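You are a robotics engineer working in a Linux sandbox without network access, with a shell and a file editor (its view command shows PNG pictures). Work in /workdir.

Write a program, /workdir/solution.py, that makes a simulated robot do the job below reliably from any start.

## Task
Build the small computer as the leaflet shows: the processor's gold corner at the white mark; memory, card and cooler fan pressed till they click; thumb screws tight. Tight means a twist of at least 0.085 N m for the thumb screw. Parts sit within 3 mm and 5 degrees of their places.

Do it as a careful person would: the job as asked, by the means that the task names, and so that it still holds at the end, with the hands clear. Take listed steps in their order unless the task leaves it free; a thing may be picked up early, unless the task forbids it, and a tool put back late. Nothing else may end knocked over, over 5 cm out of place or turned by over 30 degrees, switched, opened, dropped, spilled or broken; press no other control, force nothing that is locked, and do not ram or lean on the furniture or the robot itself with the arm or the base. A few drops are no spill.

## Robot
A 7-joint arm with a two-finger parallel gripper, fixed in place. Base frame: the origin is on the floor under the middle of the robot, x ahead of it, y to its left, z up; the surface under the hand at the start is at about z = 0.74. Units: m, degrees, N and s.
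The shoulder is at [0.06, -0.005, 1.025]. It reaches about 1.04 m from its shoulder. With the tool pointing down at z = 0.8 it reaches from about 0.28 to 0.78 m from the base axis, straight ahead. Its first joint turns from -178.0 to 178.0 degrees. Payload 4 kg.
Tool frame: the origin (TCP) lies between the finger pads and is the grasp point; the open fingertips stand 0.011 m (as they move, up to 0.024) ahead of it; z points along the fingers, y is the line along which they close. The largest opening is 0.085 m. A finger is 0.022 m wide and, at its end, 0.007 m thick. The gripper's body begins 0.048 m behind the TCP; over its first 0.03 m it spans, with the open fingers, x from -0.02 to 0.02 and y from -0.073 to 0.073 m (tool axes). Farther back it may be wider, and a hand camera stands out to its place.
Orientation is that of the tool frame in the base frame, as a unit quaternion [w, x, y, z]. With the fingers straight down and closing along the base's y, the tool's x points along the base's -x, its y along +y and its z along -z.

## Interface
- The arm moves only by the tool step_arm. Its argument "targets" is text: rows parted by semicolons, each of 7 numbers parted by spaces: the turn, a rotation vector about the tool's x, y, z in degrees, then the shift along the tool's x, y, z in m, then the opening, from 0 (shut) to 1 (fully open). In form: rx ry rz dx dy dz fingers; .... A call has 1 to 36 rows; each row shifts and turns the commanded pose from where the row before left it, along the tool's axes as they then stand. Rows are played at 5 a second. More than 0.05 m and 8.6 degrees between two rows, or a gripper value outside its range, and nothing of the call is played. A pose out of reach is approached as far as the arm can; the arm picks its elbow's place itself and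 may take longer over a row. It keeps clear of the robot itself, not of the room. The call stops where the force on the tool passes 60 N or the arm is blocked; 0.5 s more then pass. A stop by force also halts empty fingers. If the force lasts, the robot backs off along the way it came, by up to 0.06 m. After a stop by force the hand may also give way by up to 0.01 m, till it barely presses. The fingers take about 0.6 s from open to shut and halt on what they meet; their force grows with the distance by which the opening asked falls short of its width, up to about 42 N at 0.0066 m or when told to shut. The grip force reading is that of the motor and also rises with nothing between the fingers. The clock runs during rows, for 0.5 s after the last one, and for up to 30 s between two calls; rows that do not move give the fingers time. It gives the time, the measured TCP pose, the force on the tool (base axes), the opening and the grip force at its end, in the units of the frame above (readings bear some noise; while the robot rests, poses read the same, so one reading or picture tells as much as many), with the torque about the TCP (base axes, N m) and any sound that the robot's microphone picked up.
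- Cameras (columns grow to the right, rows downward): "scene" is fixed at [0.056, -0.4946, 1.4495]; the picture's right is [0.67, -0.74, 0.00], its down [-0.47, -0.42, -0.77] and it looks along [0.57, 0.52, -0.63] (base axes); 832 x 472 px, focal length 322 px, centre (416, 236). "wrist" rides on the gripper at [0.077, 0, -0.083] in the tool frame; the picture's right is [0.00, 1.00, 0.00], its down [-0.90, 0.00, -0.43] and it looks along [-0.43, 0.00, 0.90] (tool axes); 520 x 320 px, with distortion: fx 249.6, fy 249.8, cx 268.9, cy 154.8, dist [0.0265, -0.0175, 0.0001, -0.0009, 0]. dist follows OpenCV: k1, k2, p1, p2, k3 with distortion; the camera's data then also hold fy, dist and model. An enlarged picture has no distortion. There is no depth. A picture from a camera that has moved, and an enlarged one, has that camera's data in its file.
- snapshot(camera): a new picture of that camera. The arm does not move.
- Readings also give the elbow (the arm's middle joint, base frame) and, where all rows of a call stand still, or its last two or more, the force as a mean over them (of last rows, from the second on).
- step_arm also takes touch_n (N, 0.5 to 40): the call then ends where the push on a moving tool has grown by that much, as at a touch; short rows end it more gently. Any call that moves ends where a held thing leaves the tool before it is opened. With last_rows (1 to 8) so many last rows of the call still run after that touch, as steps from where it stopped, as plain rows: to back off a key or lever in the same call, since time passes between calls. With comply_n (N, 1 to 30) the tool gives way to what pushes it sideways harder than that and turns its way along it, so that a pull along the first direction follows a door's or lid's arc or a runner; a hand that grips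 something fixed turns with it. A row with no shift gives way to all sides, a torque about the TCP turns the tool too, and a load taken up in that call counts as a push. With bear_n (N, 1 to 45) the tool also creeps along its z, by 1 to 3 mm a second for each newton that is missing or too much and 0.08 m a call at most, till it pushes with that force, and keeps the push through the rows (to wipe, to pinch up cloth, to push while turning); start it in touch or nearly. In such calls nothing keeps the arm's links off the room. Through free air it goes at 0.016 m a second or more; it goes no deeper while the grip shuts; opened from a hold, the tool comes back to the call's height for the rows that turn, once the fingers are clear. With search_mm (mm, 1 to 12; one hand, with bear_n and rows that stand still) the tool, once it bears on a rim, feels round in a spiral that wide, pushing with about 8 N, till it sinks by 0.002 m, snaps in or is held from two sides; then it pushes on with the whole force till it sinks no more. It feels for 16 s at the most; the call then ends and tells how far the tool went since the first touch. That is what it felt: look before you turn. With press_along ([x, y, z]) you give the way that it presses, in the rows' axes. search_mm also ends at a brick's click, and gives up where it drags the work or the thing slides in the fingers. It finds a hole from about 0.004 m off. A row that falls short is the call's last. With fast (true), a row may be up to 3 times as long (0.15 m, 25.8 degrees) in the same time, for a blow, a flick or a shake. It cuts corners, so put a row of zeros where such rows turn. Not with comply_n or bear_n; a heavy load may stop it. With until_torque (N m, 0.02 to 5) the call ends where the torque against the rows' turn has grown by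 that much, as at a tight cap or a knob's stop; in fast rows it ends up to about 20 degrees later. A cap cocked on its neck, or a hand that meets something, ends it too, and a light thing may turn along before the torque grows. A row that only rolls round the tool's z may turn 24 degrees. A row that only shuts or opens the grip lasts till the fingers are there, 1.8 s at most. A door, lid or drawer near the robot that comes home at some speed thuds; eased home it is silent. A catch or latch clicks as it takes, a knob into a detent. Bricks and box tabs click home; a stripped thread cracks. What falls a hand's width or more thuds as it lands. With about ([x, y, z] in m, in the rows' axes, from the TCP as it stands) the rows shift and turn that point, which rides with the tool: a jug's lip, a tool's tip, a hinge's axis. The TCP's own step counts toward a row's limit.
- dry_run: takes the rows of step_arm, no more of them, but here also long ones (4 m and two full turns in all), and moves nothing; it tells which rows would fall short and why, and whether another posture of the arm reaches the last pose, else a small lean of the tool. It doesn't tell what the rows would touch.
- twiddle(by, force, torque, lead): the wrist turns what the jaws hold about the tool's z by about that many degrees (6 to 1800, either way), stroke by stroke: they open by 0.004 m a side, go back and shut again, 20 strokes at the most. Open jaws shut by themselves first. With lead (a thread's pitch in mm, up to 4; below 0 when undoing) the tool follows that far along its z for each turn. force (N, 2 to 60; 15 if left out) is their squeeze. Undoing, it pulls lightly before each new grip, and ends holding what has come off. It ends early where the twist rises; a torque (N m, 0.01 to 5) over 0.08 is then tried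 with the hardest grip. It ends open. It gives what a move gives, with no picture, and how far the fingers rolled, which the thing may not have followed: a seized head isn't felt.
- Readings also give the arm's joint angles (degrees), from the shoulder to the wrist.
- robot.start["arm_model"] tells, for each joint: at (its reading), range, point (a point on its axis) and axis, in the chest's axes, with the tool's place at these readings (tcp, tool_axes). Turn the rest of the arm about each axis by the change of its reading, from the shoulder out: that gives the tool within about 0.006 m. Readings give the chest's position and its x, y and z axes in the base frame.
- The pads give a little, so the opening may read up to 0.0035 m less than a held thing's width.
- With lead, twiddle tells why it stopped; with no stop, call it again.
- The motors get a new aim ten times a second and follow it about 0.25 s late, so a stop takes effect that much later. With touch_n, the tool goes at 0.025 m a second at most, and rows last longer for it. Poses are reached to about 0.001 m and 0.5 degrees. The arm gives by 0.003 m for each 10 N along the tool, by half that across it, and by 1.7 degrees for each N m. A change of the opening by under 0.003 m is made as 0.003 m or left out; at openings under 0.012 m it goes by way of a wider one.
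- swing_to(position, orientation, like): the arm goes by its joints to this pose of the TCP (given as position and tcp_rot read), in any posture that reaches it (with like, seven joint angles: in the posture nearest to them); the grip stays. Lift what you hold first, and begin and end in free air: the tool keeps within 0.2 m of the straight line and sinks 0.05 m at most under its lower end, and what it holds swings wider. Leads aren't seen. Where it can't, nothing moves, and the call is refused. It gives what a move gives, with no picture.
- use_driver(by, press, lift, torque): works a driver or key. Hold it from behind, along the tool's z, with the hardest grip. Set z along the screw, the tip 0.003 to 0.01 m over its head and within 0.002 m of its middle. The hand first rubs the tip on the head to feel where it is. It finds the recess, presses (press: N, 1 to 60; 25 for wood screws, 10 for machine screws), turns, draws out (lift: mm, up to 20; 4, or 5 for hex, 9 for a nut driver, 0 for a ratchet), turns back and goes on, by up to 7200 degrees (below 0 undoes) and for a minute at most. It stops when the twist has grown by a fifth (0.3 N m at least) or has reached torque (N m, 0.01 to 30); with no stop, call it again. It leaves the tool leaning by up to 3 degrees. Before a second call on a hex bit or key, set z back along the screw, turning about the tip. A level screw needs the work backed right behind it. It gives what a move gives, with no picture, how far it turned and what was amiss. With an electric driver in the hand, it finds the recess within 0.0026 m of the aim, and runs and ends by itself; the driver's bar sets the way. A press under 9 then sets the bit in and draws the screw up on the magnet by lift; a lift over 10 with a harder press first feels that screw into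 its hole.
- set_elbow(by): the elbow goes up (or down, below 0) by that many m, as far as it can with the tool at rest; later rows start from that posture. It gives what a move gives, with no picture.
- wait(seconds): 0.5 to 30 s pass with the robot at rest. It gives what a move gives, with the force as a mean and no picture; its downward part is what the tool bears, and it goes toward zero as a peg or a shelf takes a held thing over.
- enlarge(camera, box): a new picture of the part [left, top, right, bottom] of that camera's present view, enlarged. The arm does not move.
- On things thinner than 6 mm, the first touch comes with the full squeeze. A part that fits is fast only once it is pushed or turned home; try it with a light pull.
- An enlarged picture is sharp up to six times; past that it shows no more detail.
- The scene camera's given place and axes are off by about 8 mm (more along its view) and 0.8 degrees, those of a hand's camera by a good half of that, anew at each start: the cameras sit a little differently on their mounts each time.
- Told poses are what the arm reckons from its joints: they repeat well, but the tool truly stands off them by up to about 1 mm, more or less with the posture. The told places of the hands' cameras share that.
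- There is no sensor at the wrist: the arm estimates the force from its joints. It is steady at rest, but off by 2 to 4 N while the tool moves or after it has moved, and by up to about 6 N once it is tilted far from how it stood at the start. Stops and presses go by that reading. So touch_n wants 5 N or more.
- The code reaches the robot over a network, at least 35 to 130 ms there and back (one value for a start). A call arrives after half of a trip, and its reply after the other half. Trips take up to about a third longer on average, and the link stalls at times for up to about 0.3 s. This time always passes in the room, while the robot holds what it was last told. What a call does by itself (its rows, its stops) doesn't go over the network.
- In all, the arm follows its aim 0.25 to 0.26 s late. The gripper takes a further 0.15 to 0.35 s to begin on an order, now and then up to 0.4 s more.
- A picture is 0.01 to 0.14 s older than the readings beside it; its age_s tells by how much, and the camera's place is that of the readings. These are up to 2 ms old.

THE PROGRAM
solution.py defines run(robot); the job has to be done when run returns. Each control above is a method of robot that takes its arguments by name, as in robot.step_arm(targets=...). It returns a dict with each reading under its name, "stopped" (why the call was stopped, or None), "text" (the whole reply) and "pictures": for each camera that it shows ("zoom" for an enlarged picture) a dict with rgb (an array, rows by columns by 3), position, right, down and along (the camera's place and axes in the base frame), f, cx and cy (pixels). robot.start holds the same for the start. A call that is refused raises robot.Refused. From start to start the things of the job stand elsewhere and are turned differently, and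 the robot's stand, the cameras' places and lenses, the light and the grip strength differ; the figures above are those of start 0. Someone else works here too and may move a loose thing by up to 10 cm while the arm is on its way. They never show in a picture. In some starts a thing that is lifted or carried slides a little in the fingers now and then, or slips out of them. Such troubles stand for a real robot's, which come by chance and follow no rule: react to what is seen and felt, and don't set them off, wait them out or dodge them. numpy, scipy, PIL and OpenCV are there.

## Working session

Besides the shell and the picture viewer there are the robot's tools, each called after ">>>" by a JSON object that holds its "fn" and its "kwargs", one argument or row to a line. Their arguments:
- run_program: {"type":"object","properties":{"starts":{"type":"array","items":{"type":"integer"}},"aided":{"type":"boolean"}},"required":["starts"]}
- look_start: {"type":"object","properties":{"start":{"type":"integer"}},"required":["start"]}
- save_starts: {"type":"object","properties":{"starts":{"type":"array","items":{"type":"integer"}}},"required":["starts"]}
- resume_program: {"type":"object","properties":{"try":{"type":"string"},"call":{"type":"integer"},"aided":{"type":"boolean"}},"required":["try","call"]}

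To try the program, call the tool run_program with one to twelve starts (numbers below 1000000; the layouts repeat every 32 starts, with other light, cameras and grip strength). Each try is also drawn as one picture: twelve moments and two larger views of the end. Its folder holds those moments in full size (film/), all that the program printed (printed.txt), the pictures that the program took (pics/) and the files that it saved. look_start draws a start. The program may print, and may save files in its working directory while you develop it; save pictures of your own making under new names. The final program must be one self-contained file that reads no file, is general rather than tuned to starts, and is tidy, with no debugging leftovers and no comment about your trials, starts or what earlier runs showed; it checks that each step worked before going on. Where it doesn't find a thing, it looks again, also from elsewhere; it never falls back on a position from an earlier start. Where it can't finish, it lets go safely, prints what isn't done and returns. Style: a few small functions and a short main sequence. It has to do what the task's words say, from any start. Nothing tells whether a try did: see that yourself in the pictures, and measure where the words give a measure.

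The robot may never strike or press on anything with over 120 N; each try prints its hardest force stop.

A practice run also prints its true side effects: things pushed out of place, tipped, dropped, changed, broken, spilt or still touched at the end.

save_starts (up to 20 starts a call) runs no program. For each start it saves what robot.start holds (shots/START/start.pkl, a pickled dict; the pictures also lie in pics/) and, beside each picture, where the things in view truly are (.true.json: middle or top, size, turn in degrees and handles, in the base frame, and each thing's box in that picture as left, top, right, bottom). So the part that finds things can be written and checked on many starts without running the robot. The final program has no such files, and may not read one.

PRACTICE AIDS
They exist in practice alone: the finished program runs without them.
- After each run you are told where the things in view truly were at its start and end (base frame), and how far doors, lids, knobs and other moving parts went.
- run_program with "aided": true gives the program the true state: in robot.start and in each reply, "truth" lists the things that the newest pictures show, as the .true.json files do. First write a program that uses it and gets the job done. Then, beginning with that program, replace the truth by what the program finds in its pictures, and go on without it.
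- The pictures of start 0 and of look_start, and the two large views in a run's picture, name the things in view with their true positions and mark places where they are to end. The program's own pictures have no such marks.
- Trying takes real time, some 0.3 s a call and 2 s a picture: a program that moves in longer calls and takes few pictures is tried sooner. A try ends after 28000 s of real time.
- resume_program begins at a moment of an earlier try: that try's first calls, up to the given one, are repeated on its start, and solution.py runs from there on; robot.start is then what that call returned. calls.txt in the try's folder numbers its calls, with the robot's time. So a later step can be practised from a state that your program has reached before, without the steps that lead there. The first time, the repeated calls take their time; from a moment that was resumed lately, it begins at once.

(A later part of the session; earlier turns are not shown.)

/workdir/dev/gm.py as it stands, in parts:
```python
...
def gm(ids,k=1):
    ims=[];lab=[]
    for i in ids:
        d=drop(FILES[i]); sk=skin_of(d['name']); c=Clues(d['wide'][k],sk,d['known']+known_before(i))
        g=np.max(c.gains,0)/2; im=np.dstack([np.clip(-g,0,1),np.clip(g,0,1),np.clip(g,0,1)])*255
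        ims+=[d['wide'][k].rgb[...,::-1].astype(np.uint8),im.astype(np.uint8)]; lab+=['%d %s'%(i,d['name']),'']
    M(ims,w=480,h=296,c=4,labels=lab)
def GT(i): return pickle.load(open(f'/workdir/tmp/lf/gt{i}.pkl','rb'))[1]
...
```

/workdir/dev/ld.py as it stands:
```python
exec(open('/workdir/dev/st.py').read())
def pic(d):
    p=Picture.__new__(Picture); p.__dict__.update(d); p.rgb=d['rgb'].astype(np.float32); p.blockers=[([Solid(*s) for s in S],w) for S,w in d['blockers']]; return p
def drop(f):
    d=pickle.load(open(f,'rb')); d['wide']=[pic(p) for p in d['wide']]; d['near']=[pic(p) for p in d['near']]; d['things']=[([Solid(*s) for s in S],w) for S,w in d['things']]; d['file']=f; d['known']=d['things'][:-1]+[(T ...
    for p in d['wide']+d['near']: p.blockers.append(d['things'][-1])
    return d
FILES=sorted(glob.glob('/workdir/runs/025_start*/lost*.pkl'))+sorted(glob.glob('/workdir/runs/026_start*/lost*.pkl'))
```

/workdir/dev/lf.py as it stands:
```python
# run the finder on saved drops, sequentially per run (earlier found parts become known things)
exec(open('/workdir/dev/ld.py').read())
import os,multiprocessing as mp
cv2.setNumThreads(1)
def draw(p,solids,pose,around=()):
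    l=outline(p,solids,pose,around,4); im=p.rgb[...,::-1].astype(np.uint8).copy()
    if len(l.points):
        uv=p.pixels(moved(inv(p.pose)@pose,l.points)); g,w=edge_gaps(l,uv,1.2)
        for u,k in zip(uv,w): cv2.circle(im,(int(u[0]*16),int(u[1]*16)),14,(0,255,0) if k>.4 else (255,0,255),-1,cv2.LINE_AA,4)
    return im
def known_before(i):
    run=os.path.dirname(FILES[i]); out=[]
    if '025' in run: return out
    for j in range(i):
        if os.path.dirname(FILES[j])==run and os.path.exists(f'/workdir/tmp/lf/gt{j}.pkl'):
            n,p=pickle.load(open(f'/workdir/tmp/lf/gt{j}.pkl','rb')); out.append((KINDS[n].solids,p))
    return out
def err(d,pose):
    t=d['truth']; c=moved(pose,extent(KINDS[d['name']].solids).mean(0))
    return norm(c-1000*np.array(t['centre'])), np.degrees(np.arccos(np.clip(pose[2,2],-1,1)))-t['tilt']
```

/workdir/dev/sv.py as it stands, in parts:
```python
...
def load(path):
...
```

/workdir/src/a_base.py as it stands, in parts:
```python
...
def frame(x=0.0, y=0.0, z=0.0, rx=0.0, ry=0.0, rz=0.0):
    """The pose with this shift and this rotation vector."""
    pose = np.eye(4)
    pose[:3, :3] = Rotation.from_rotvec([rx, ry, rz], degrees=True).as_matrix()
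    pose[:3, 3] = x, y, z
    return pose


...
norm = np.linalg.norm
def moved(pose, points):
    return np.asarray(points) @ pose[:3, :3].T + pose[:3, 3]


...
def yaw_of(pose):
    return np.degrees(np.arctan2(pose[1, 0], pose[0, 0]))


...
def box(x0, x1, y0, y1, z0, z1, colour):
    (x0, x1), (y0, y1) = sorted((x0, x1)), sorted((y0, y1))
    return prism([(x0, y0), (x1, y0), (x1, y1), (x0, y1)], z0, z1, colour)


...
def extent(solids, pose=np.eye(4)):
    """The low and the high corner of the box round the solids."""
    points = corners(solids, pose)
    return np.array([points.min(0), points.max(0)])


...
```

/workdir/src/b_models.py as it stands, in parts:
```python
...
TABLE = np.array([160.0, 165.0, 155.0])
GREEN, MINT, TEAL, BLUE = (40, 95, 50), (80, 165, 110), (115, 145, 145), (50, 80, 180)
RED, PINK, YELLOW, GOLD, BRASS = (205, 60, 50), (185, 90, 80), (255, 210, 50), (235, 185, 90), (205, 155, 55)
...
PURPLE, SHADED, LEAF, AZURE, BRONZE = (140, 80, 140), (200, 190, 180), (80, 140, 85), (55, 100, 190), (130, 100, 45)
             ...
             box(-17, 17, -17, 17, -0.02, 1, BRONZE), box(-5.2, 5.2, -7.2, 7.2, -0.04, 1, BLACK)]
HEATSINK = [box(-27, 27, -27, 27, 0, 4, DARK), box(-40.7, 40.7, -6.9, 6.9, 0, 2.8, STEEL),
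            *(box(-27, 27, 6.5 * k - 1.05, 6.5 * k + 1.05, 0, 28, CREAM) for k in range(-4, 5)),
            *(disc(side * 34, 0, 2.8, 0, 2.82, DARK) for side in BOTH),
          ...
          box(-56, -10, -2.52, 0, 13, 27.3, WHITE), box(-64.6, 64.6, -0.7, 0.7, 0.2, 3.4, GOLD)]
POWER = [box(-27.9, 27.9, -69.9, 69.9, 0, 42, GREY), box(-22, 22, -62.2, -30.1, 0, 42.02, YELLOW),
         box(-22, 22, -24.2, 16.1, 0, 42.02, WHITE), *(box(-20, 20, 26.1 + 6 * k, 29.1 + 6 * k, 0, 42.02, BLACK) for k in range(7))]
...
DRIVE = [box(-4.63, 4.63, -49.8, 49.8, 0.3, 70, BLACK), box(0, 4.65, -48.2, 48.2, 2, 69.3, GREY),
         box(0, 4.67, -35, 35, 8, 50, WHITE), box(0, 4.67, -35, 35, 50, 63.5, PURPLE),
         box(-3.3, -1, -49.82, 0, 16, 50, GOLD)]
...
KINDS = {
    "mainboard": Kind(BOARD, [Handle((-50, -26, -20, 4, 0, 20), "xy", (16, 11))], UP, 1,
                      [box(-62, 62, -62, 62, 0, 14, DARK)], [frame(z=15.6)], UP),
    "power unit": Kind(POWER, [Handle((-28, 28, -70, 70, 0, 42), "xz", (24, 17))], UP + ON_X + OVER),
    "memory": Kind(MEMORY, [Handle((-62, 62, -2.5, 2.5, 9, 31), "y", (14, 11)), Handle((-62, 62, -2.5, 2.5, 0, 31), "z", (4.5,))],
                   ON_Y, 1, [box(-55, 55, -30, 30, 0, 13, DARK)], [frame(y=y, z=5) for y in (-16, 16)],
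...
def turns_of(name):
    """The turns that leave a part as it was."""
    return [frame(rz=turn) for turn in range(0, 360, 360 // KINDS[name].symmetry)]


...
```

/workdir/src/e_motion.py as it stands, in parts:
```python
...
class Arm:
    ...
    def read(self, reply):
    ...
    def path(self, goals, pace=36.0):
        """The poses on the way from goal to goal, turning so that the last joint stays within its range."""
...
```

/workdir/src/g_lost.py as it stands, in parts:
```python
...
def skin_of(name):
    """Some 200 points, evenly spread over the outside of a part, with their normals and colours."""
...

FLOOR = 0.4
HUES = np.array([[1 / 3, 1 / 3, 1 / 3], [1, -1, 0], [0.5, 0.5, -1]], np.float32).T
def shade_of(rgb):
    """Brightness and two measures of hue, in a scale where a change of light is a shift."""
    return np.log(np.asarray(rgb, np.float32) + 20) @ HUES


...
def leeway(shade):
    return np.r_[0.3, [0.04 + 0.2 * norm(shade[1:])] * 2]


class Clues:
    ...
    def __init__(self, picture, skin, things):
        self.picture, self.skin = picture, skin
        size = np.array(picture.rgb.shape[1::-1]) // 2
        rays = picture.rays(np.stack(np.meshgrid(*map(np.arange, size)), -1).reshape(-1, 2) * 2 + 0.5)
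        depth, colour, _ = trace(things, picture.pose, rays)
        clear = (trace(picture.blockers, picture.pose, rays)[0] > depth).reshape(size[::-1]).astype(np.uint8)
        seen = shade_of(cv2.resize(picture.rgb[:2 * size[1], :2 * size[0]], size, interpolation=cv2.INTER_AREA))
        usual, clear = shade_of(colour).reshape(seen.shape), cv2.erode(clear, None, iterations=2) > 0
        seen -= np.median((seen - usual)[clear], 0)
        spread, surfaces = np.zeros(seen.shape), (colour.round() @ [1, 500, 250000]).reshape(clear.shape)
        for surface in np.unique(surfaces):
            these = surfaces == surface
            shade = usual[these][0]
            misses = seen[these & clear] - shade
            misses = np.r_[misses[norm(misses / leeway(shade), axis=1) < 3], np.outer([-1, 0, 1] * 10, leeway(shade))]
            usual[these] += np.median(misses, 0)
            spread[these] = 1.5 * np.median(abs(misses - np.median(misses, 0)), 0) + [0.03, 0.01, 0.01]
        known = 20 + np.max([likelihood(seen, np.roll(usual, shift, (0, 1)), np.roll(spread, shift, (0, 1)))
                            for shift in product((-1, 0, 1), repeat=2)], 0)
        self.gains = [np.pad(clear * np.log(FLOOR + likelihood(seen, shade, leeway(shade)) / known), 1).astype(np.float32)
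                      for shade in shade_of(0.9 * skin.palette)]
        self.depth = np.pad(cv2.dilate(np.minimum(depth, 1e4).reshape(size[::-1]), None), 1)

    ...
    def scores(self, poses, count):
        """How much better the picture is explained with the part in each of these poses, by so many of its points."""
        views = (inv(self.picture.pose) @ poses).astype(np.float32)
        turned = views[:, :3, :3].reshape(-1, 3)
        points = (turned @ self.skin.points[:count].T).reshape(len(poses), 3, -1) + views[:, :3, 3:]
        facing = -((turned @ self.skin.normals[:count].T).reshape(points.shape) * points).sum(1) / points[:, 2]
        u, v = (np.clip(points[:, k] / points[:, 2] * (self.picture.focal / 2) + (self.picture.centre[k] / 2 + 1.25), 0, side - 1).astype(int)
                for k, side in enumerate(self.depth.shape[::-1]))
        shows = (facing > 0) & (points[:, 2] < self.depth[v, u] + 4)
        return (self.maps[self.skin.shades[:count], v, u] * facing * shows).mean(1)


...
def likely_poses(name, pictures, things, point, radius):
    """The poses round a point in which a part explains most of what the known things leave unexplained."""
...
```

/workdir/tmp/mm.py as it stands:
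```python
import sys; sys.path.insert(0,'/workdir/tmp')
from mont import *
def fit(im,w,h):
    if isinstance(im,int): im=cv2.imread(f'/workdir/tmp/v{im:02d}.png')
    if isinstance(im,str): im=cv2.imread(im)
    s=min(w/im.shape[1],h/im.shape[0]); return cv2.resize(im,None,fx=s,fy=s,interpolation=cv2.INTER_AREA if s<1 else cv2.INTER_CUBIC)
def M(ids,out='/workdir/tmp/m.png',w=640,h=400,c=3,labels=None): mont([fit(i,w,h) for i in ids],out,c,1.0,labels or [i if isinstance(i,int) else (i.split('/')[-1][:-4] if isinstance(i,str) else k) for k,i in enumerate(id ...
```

```bash
cd /workdir && OMP_NUM_THREADS=1 python dev/col.py | paste - - | cut -c1-150
```

```text
cage BLACK side 21 [64 70 68] sd [0.18 0.02 0.02]	cage BLACK up 18 [42 51 51] sd [0.28 0.02 0.01]
cage TEAL side 27 [39 48 48] sd [0.14 0.01 0.01]	cage TEAL up 28 [123 140 139] sd [0.12 0.01 0.01]
card BLACK up 5 [71 70 68] sd [0.21 0.02 0.01]	card LEAF side 20 [65 89 63] sd [0.13 0.1  0.03]
card LEAF up 28 [ 81 130  88] sd [0.09 0.09 0.01]	card STEEL side 20 [68 67 58] sd [0.16 0.03 0.02]
card STEEL up 8 [157 147 129] sd [0.36 0.01 0.02]	card GOLD up 21 [171 162 100] sd [0.24 0.04 0.04]
case f SHADED up 24 [120 116 106] sd [0.07 0.   0.01]	case f WHITE side 22 [119 117 107] sd [0.24 0.01 0.01]
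case f WHITE up 24 [211 206 192] sd [0.05 0.01 0.01]	cooler BLACK side 28 [36 36 33] sd [0.33 0.02 0.02]
cooler BLACK up 28 [36 35 32] sd [0.09 0.01 0.02]	cooler MINT side 8 [ 71 136  96] sd [0.23 0.08 0.  ]
cooler MINT up 12 [ 85 157 111] sd [0.07 0.06 0.01]	drive BLACK side 41 [55 55 51] sd [0.26 0.02 0.03]
drive BLACK up 44 [58 55 51] sd [0.15 0.01 0.02]	drive PURPLE side 6 [101  84  97] sd [0.15 0.02 0.02]
drive PURPLE up 12 [147 108 145] sd [0.1  0.04 0.02]	drive GREY side 7 [106 106 104] sd [0.15 0.01 0.  ]
drive GREY up 12 [184 179 171] sd [0.12 0.01 0.01]	drive GOLD side 5 [108  90  66] sd [0.09 0.04 0.02]
drive WHITE side 7 [147 142 136] sd [0.13 0.01 0.03]	drive WHITE up 12 [237 232 223] sd [0.06 0.01 0.01]
heatsi DARK side 13 [81 84 75] sd [0.05 0.03 0.01]	heatsi DARK up 24 [84 84 77] sd [0.17 0.02 0.02]
heatsi STEEL up 24 [167 165 158] sd [0.16 0.01 0.02]	heatsi CREAM side 24 [92 91 85] sd [0.19 0.01 0.02]
heatsi CREAM up 24 [188 185 177] sd [0.13 0.01 0.01]	memory GREEN side 13 [43 60 50] sd [0.28 0.22 0.21]
memory GREEN up 21 [ 75 105  80] sd [0.18 0.09 0.03]	memory AZURE side 29 [34 57 87] sd [0.26 0.07 0.11]
memory AZURE up 36 [ 61  99 166] sd [0.23 0.07 0.07]	memory GOLD side 8 [33 40 44] sd [0.33 0.05 0.06]
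memory GOLD up 20 [137 131  84] sd [0.32 0.05 0.09]	memory WHITE side 6 [193 190 182] sd [0.1  0.01 0.03]
memory WHITE up 12 [227 224 218] sd [0.09 0.01 0.04]	power  BLACK up 24 [94 93 88] sd [0.21 0.01 0.02]
power  GREY side 22 [110 114 107] sd [0.16 0.01 0.01]	power  GREY up 24 [210 210 201] sd [0.18 0.01 0.02]
power  WHITE up 24 [233 228 217] sd [0.05 0.01 0.01]	power  YELLOW up 24 [244 210  65] sd [0.15 0.06 0.28]
proces GREEN side 19 [54 57 51] sd [0.08 0.02 0.02]	proces GREEN up 28 [77 79 68] sd [0.12 0.01 0.02]
proces CREAM side 22 [132 122 104] sd [0.19 0.01 0.01]	proces CREAM up 24 [185 167 145] sd [0.06 0.01 0.01]
proces YELLOW up 24 [230 189  96] sd [0.04 0.03 0.06]	scene GREEN side 50 [49 72 52] sd [0.13 0.17 0.03]
scene GREEN up 305 [54 73 48] sd [0.1  0.04 0.04]	scene BLACK side 313 [36 36 34] sd [0.16 0.01 0.02]
scene BLACK up 309 [53 52 48] sd [0.18 0.01 0.03]	scene BLUE side 239 [33 45 66] sd [0.17 0.08 0.13]
scene BLUE up 268 [ 59  77 122] sd [0.09 0.05 0.08]	scene AZURE side 47 [24 42 67] sd [0.34 0.06 0.15]
scene AZURE up 95 [ 59  94 157] sd [0.22 0.06 0.07]	scene LEAF up 112 [ 84 133  90] sd [0.13 0.08 0.01]
scene MINT up 22 [ 81 156 107] sd [0.08 0.07 0.02]	scene DARK side 299 [55 56 53] sd [0.1  0.01 0.01]
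scene DARK up 316 [95 94 93] sd [0.09 0.   0.01]	scene TEAL side 148 [52 63 62] sd [0.3  0.01 0.01]
scene TEAL up 131 [120 137 135] sd [0.18 0.01 0.01]	scene PURPLE side 9 [74 63 70] sd [0.09 0.03 0.04]
scene (np.int64(160), np.int64(165), np.int64(155)) up 324 [160 165 155] sd [0. 0. 0.]	scene GREY side 321 [90 94 90] sd [0.13 0.01 0.01]
scene GREY up 317 [153 155 152] sd [0.18 0.01 0.01]	scene STEEL side 222 [65 66 54] sd [0.13 0.04 0.02]
scene STEEL up 251 [147 137 120] sd [0.1  0.01 0.02]	scene PINK side 32 [69 42 34] sd [0.16 0.04 0.02]
scene PINK up 104 [140  86  77] sd [0.07 0.05 0.04]	scene SHADED side 23 [96 93 83] sd [0.18 0.01 0.01]
scene SHADED up 20 [128 124 113] sd [0.08 0.   0.  ]	scene RED side 45 [110  44  36] sd [0.1  0.15 0.11]
scene RED up 142 [178  62  53] sd [0.19 0.08 0.06]	scene BRASS up 124 [94 77 47] sd [0.19 0.02 0.05]
scene GOLD up 96 [159 145  91] sd [0.17 0.04 0.07]	scene CREAM side 282 [87 86 79] sd [0.16 0.01 0.03]
scene CREAM up 278 [176 170 146] sd [0.13 0.02 0.05]	scene WHITE side 107 [84 85 76] sd [0.33 0.04 0.02]
scene WHITE up 270 [195 192 184] sd [0.27 0.01 0.02]	scene YELLOW up 120 [244 210  63] sd [0.17 0.06 0.2 ]
thumb  STEEL side 46 [118 109  96] sd [0.17 0.07 0.15]	thumb  STEEL up 43 [143 129 117] sd [0.18 0.05 0.04]
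thumb  RED side 59 [117  52  45] sd [0.17 0.11 0.1 ]	thumb  RED up 60 [180  64  55] sd [0.18 0.08 0.06]
```

```bash
cd /workdir && python - <<'EOF'
s=open('src/b_models.py').read()
a=s.index('GREEN, MINT'); b=s.index('BOTH = ')
s=s[:a]+'''GREEN, LEAF, MINT, TEAL = (52, 82, 52), (80, 132, 88), (82, 158, 108), (120, 139, 137)
BLUE, AZURE, PURPLE, RED, PINK = (55, 76, 130), (58, 97, 165), (145, 100, 143), (182, 62, 53), (148, 86, 77)
YELLOW, GOLD, BRASS, BRONZE = (245, 205, 70), (200, 175, 100), (205, 165, 65), (105, 85, 48)
BLACK, DARK, SHADED, STEEL, GREY = (50, 48, 45), (94, 93, 92), (135, 130, 120), (160, 150, 135), (165, 166, 164)
SILVER, CREAM, WHITE, GLARE = (200, 197, 190), (205, 192, 168), (232, 227, 217), (400, 390, 370)
'''+s[b:]
s=s.replace('0, 28, CREAM) for k','0, 28, SILVER) for k').replace('box(-40.7, 40.7, -6.9, 6.9, 0, 2.8, STEEL)','box(-40.7, 40.7, -6.9, 6.9, 0, 2.8, SILVER)').replace('box(-27.9, 27.9, -69.9, 69.9, 0, 42, GREY)','box(-27.9, 27.9, -69.9, 69.9, 0, 42, SILVER)')
open('src/b_models.py','w').write(s)
s=open('src/g_lost.py').read()
s=s.replace("np.r_[0.3, [0.04 + 0.2 * norm(shade[1:])] * 2]","np.r_[0.22, [0.025 + 0.12 * norm(shade[1:])] * 2]")
s=s.replace("for shade in shade_of(0.9 * skin.palette)]","for colour in skin.palette for shade in shade_of([0.55 * colour, colour])]")
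s=s.replace("known = 20 +","known = ODD +").replace("FLOOR = 0.4","FLOOR, ODD, HIDDEN = 0.4, 8, -0.3")
s=s.replace("""        return (self.maps[self.skin.shades[:count], v, u] * facing * shows).mean(1)""","""        lit = poses[:, 2, :3].astype(np.float32) @ self.skin.normals[:count].T > 0.6
        return (np.where(shows, self.maps[2 * self.skin.shades[:count] + lit, v, u], HIDDEN) * np.maximum(facing, 0)).mean(1)""")
s=s.replace("shows = (facing > 0) & (points[:, 2] < self.depth[v, u] + 4)","shows = points[:, 2] < self.depth[v, u] + 4")
s=s.replace("cv2.dilate(np.minimum(depth, 1e4).reshape(size[::-1]), None), 1)","clear * cv2.dilate(np.minimum(depth, 1e4).reshape(size[::-1]), None), 1)")
s=s.replace("            shade = usual[these][0]\n","            shade = usual[these][0]\n")
open('src/g_lost.py','w').write(s)
EOF
cat >> dev/ld.py <<'EOF'
OLD={(40,95,50):GREEN,(80,165,110):MINT,(115,145,145):TEAL,(50,80,180):BLUE,(205,60,50):RED,(185,90,80):PINK,(255,210,50):YELLOW,(235,185,90):GOLD,(205,155,55):BRASS,(50,45,42):BLACK,(90,86,88):DARK,(165,165,168):GREY,(180,168,155):STEEL,(235,220,195):CREAM,(245,238,228):WHITE,(140,80,140):PURPLE,(200,190,180):SHADED}
_drop=drop
def drop(f):
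    d=_drop(f)
    def new(s):
        c=tuple(s.colour.astype(int)); size=np.ptp(s.starts,axis=0).max()
        if c==(205,155,55) and size>30: return s._replace(colour=np.array(BRONZE,float))
        if c==(50,80,180) and abs(size-124.2)<1 : return s._replace(colour=np.array(AZURE,float))
        return s._replace(colour=np.array(OLD.get(c,c),float))
    if '025' in f or '026' in f: d['known']=[([new(s) for s in S],w) for S,w in d['known']]
    return d
EOF
python - <<'EOF' 2>&1 | cut -c1-170
exec(open('dev/gm.py').read())
gm((0,1,4,5,6,9,11,14,17,12))
EOF
```

```text
(no output)
```

View /workdir/tmp/m.png

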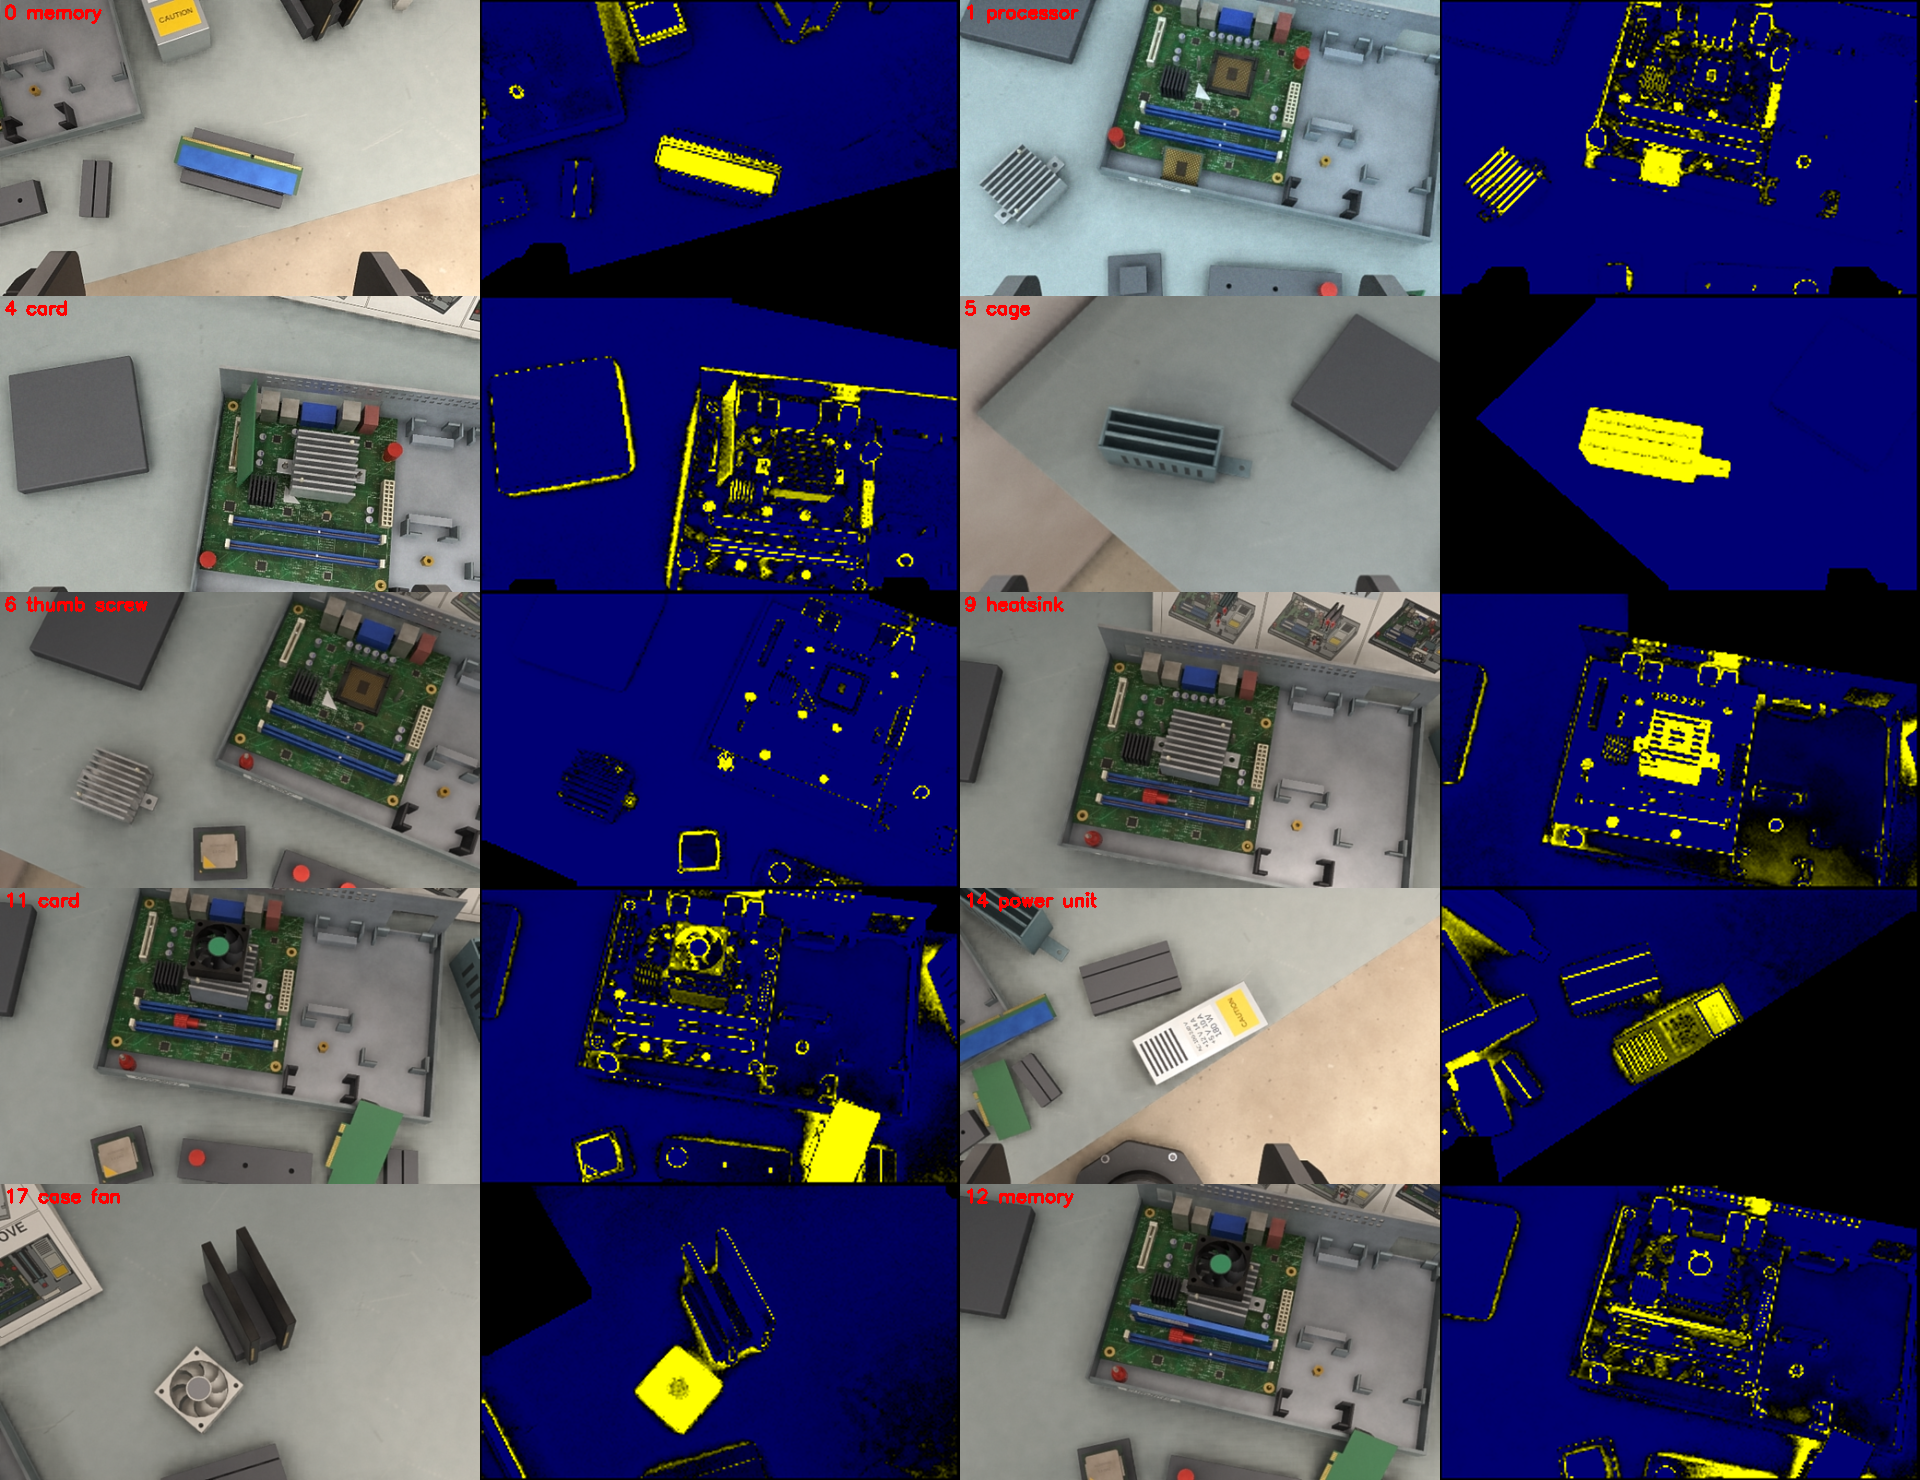

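```bash
cd /workdir && python - <<'EOF'
import pickle
exec(open('dev/gm.py').read())
# drive 2: truth yaw -38 -> flip 180 about its normal
n,P=pickle.load(open('tmp/lf/gt2.pkl','rb')); m=extent(DRIVE).mean(0); P=P@frame(*m)@frame(rx=180)@frame(*-m); print(yaw_of(P)); pickle.dump((n,P),open('tmp/lf/gt2.pkl','wb'))
EOF
cat > dev/ev.py <<'EOF'
exec(open('/workdir/dev/gm.py').read())
def apart(n,A,B,loose=False):
    S=KINDS[n].solids; pts=skin_of(n).points; T=turns_of(n); m=extent(S).mean(0)
    if n=='case fan': T=[frame(*m)@frame(ry=a)@frame(*-m) for a in (0,90,180,270)]
    if n=='thumb screw': T=[frame(rz=a) for a in range(0,360,5)]
    if n=='processor' and A[2,2]<0: T=[frame(rz=a) for a in (0,90,180,270)]
    if loose: T=[frame(*m)@np.block([[a,np.zeros((3,1))],[np.zeros((1,3)),1]])@frame(*-m) for a in Rotation.create_group('O').as_matrix()]+T
    return min(norm(moved(A@t,pts)-moved(B,pts),axis=1).mean() for t in T)
IDS=[i for i in range(len(FILES)) if os.path.exists(f'/workdir/tmp/lf/gt{i}.pkl')]
def one(i):
    d=drop(FILES[i]); n=d['name']; S=KINDS[n].solids; G=GT(i); t=time.time()
    poses,sc=likely_poses(n,d['wide'],d['known']+known_before(i),extent(S,d['lost']).mean(0),170)
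    e=[apart(n,G,p) for p in poses]; k=int(np.argmin(e))
    return i,n,e[0],apart(n,G,poses[0],True),sc[0],k,e[k],sc[k],time.time()-t
if __name__=='__main__':
    with mp.Pool(2) as pool: R=pool.map(one,[int(a) for a in sys.argv[1:]] or IDS,1)
    for r in R:
        if r[2]>3: print('%d %s err %.1f (box %.1f) sc %.2f | nearest #%d err %.1f sc %.2f'%(r[0],r[1][:6],*r[2:8]))
    print('ok<3',sum(r[2]<3 for r in R),'ok<6',sum(r[2]<6 for r in R),'of',len(R),'t %.1f'%np.mean([r[-1] for r in R]),'min sc',sorted(round(r[4],2) for r in R if r[2]<6)[:8])
EOF
export OMP_NUM_THREADS=1 OPENBLAS_NUM_THREADS=1; python dev/ev.py 2>&1 | cut -c1-130
```

```text
140.2134326527339
1 proces err 10.6 (box 6.1) sc 1.95 | nearest #36 err 10.0 sc 1.83
2 drive err 70.9 (box 2.0) sc 8.04 | nearest #27 err 1.2 sc 7.94
3 cooler err 31.6 (box 1.8) sc 4.42 | nearest #10 err 0.7 sc 4.36
5 cage err 78.2 (box 34.9) sc 1.72 | nearest #22 err 15.1 sc 1.62
8 proces err 4.0 (box 4.0) sc 4.24 | nearest #5 err 3.3 sc 4.20
9 heatsi err 5.1 (box 5.1) sc 2.96 | nearest #0 err 5.1 sc 2.96
10 cooler err 3.5 (box 3.5) sc 2.62 | nearest #9 err 1.6 sc 2.59
11 card err 24.8 (box 23.3) sc 3.48 | nearest #11 err 23.4 sc 3.46
12 memory err 168.6 (box 161.0) sc -0.10 | nearest #2 err 168.0 sc -0.10
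14 power  err 9.4 (box 9.4) sc 1.06 | nearest #1 err 8.8 sc 1.04
17 case f err 36.9 (box 1.1) sc 4.31 | nearest #5 err 36.8 sc 4.29
22 proces err 3.8 (box 3.8) sc 4.28 | nearest #23 err 2.7 sc 4.18
23 heatsi err 15.4 (box 15.4) sc 2.85 | nearest #2 err 9.0 sc 2.84
24 cooler err 4.9 (box 4.9) sc 3.09 | nearest #29 err 4.3 sc 2.87
28 power  err 10.8 (box 10.8) sc 1.36 | nearest #3 err 9.0 sc 1.31
29 cage err 14.3 (box 14.3) sc 1.98 | nearest #2 err 13.4 sc 1.95
30 case f err 36.8 (box 2.8) sc 5.40 | nearest #28 err 1.4 sc 5.30
31 drive err 70.9 (box 2.8) sc 6.89 | nearest #37 err 3.1 sc 6.61
35 proces err 3.7 (box 3.7) sc 4.40 | nearest #9 err 3.2 sc 4.37
36 heatsi err 3.4 (box 3.4) sc 4.17 | nearest #0 err 3.4 sc 4.17
37 cooler err 5.7 (box 5.7) sc 3.99 | nearest #9 err 2.3 sc 3.76
39 memory err 4.6 (box 4.6) sc 1.55 | nearest #0 err 4.6 sc 1.55
41 power  err 13.8 (box 13.8) sc 1.14 | nearest #2 err 7.1 sc 1.13
42 cage err 36.6 (box 22.7) sc 1.77 | nearest #24 err 31.8 sc 1.63
44 case f err 3.3 (box 3.3) sc 4.06 | nearest #4 err 1.3 sc 4.02
46 drive err 40.3 (box 37.6) sc 1.82 | nearest #3 err 40.0 sc 1.76
49 proces err 3.7 (box 3.7) sc 4.38 | nearest #1 err 3.4 sc 4.36
50 heatsi err 25.2 (box 22.1) sc 2.84 | nearest #7 err 6.3 sc 2.75
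53 memory err 323.5 (box 320.4) sc -0.10 | nearest #39 err 208.5 sc -0.11
56 cage err 14.9 (box 14.9) sc 1.82 | nearest #19 err 13.1 sc 1.72
63 proces err 4.1 (box 4.1) sc 4.24 | nearest #1 err 3.3 sc 4.23
64 heatsi err 10.2 (box 10.2) sc 2.56 | nearest #5 err 9.4 sc 2.49
65 cooler err 31.6 (box 1.6) sc 4.43 | nearest #38 err 1.7 sc 4.26
66 card err 55.3 (box 14.1) sc 3.85 | nearest #34 err 52.1 sc 3.68
67 memory err 290.9 (box 286.3) sc -0.10 | nearest #35 err 213.2 sc -0.11
69 power  err 3.8 (box 3.8) sc 1.32 | nearest #2 err 0.5 sc 1.28
70 cage err 77.8 (box 18.7) sc 1.35 | nearest #21 err 14.3 sc 1.26
72 case f err 36.9 (box 1.7) sc 4.47 | nearest #18 err 1.0 sc 4.40
73 drive err 3.9 (box 3.9) sc 1.99 | nearest #18 err 0.8 sc 1.93
74 drive err 21.6 (box 21.6) sc 2.76 | nearest #27 err 19.6 sc 2.62
77 proces err 4.4 (box 4.4) sc 4.41 | nearest #0 err 4.4 sc 4.41
78 heatsi err 37.2 (box 4.7) sc 3.59 | nearest #14 err 8.3 sc 3.35
81 memory err 320.9 (box 317.4) sc -0.10 | nearest #35 err 224.2 sc -0.10
82 memory err 9.8 (box 9.8) sc 2.28 | nearest #1 err 9.5 sc 2.24
84 cage err 14.0 (box 14.0) sc 2.00 | nearest #14 err 12.3 sc 1.96
ok<3 36 ok<6 51 of 81 t 7.8 min sc [np.float32(0.74), np.float32(0.82), np.float32(0.86), np.float32(0.89), np.float32(1.02), np.f
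```

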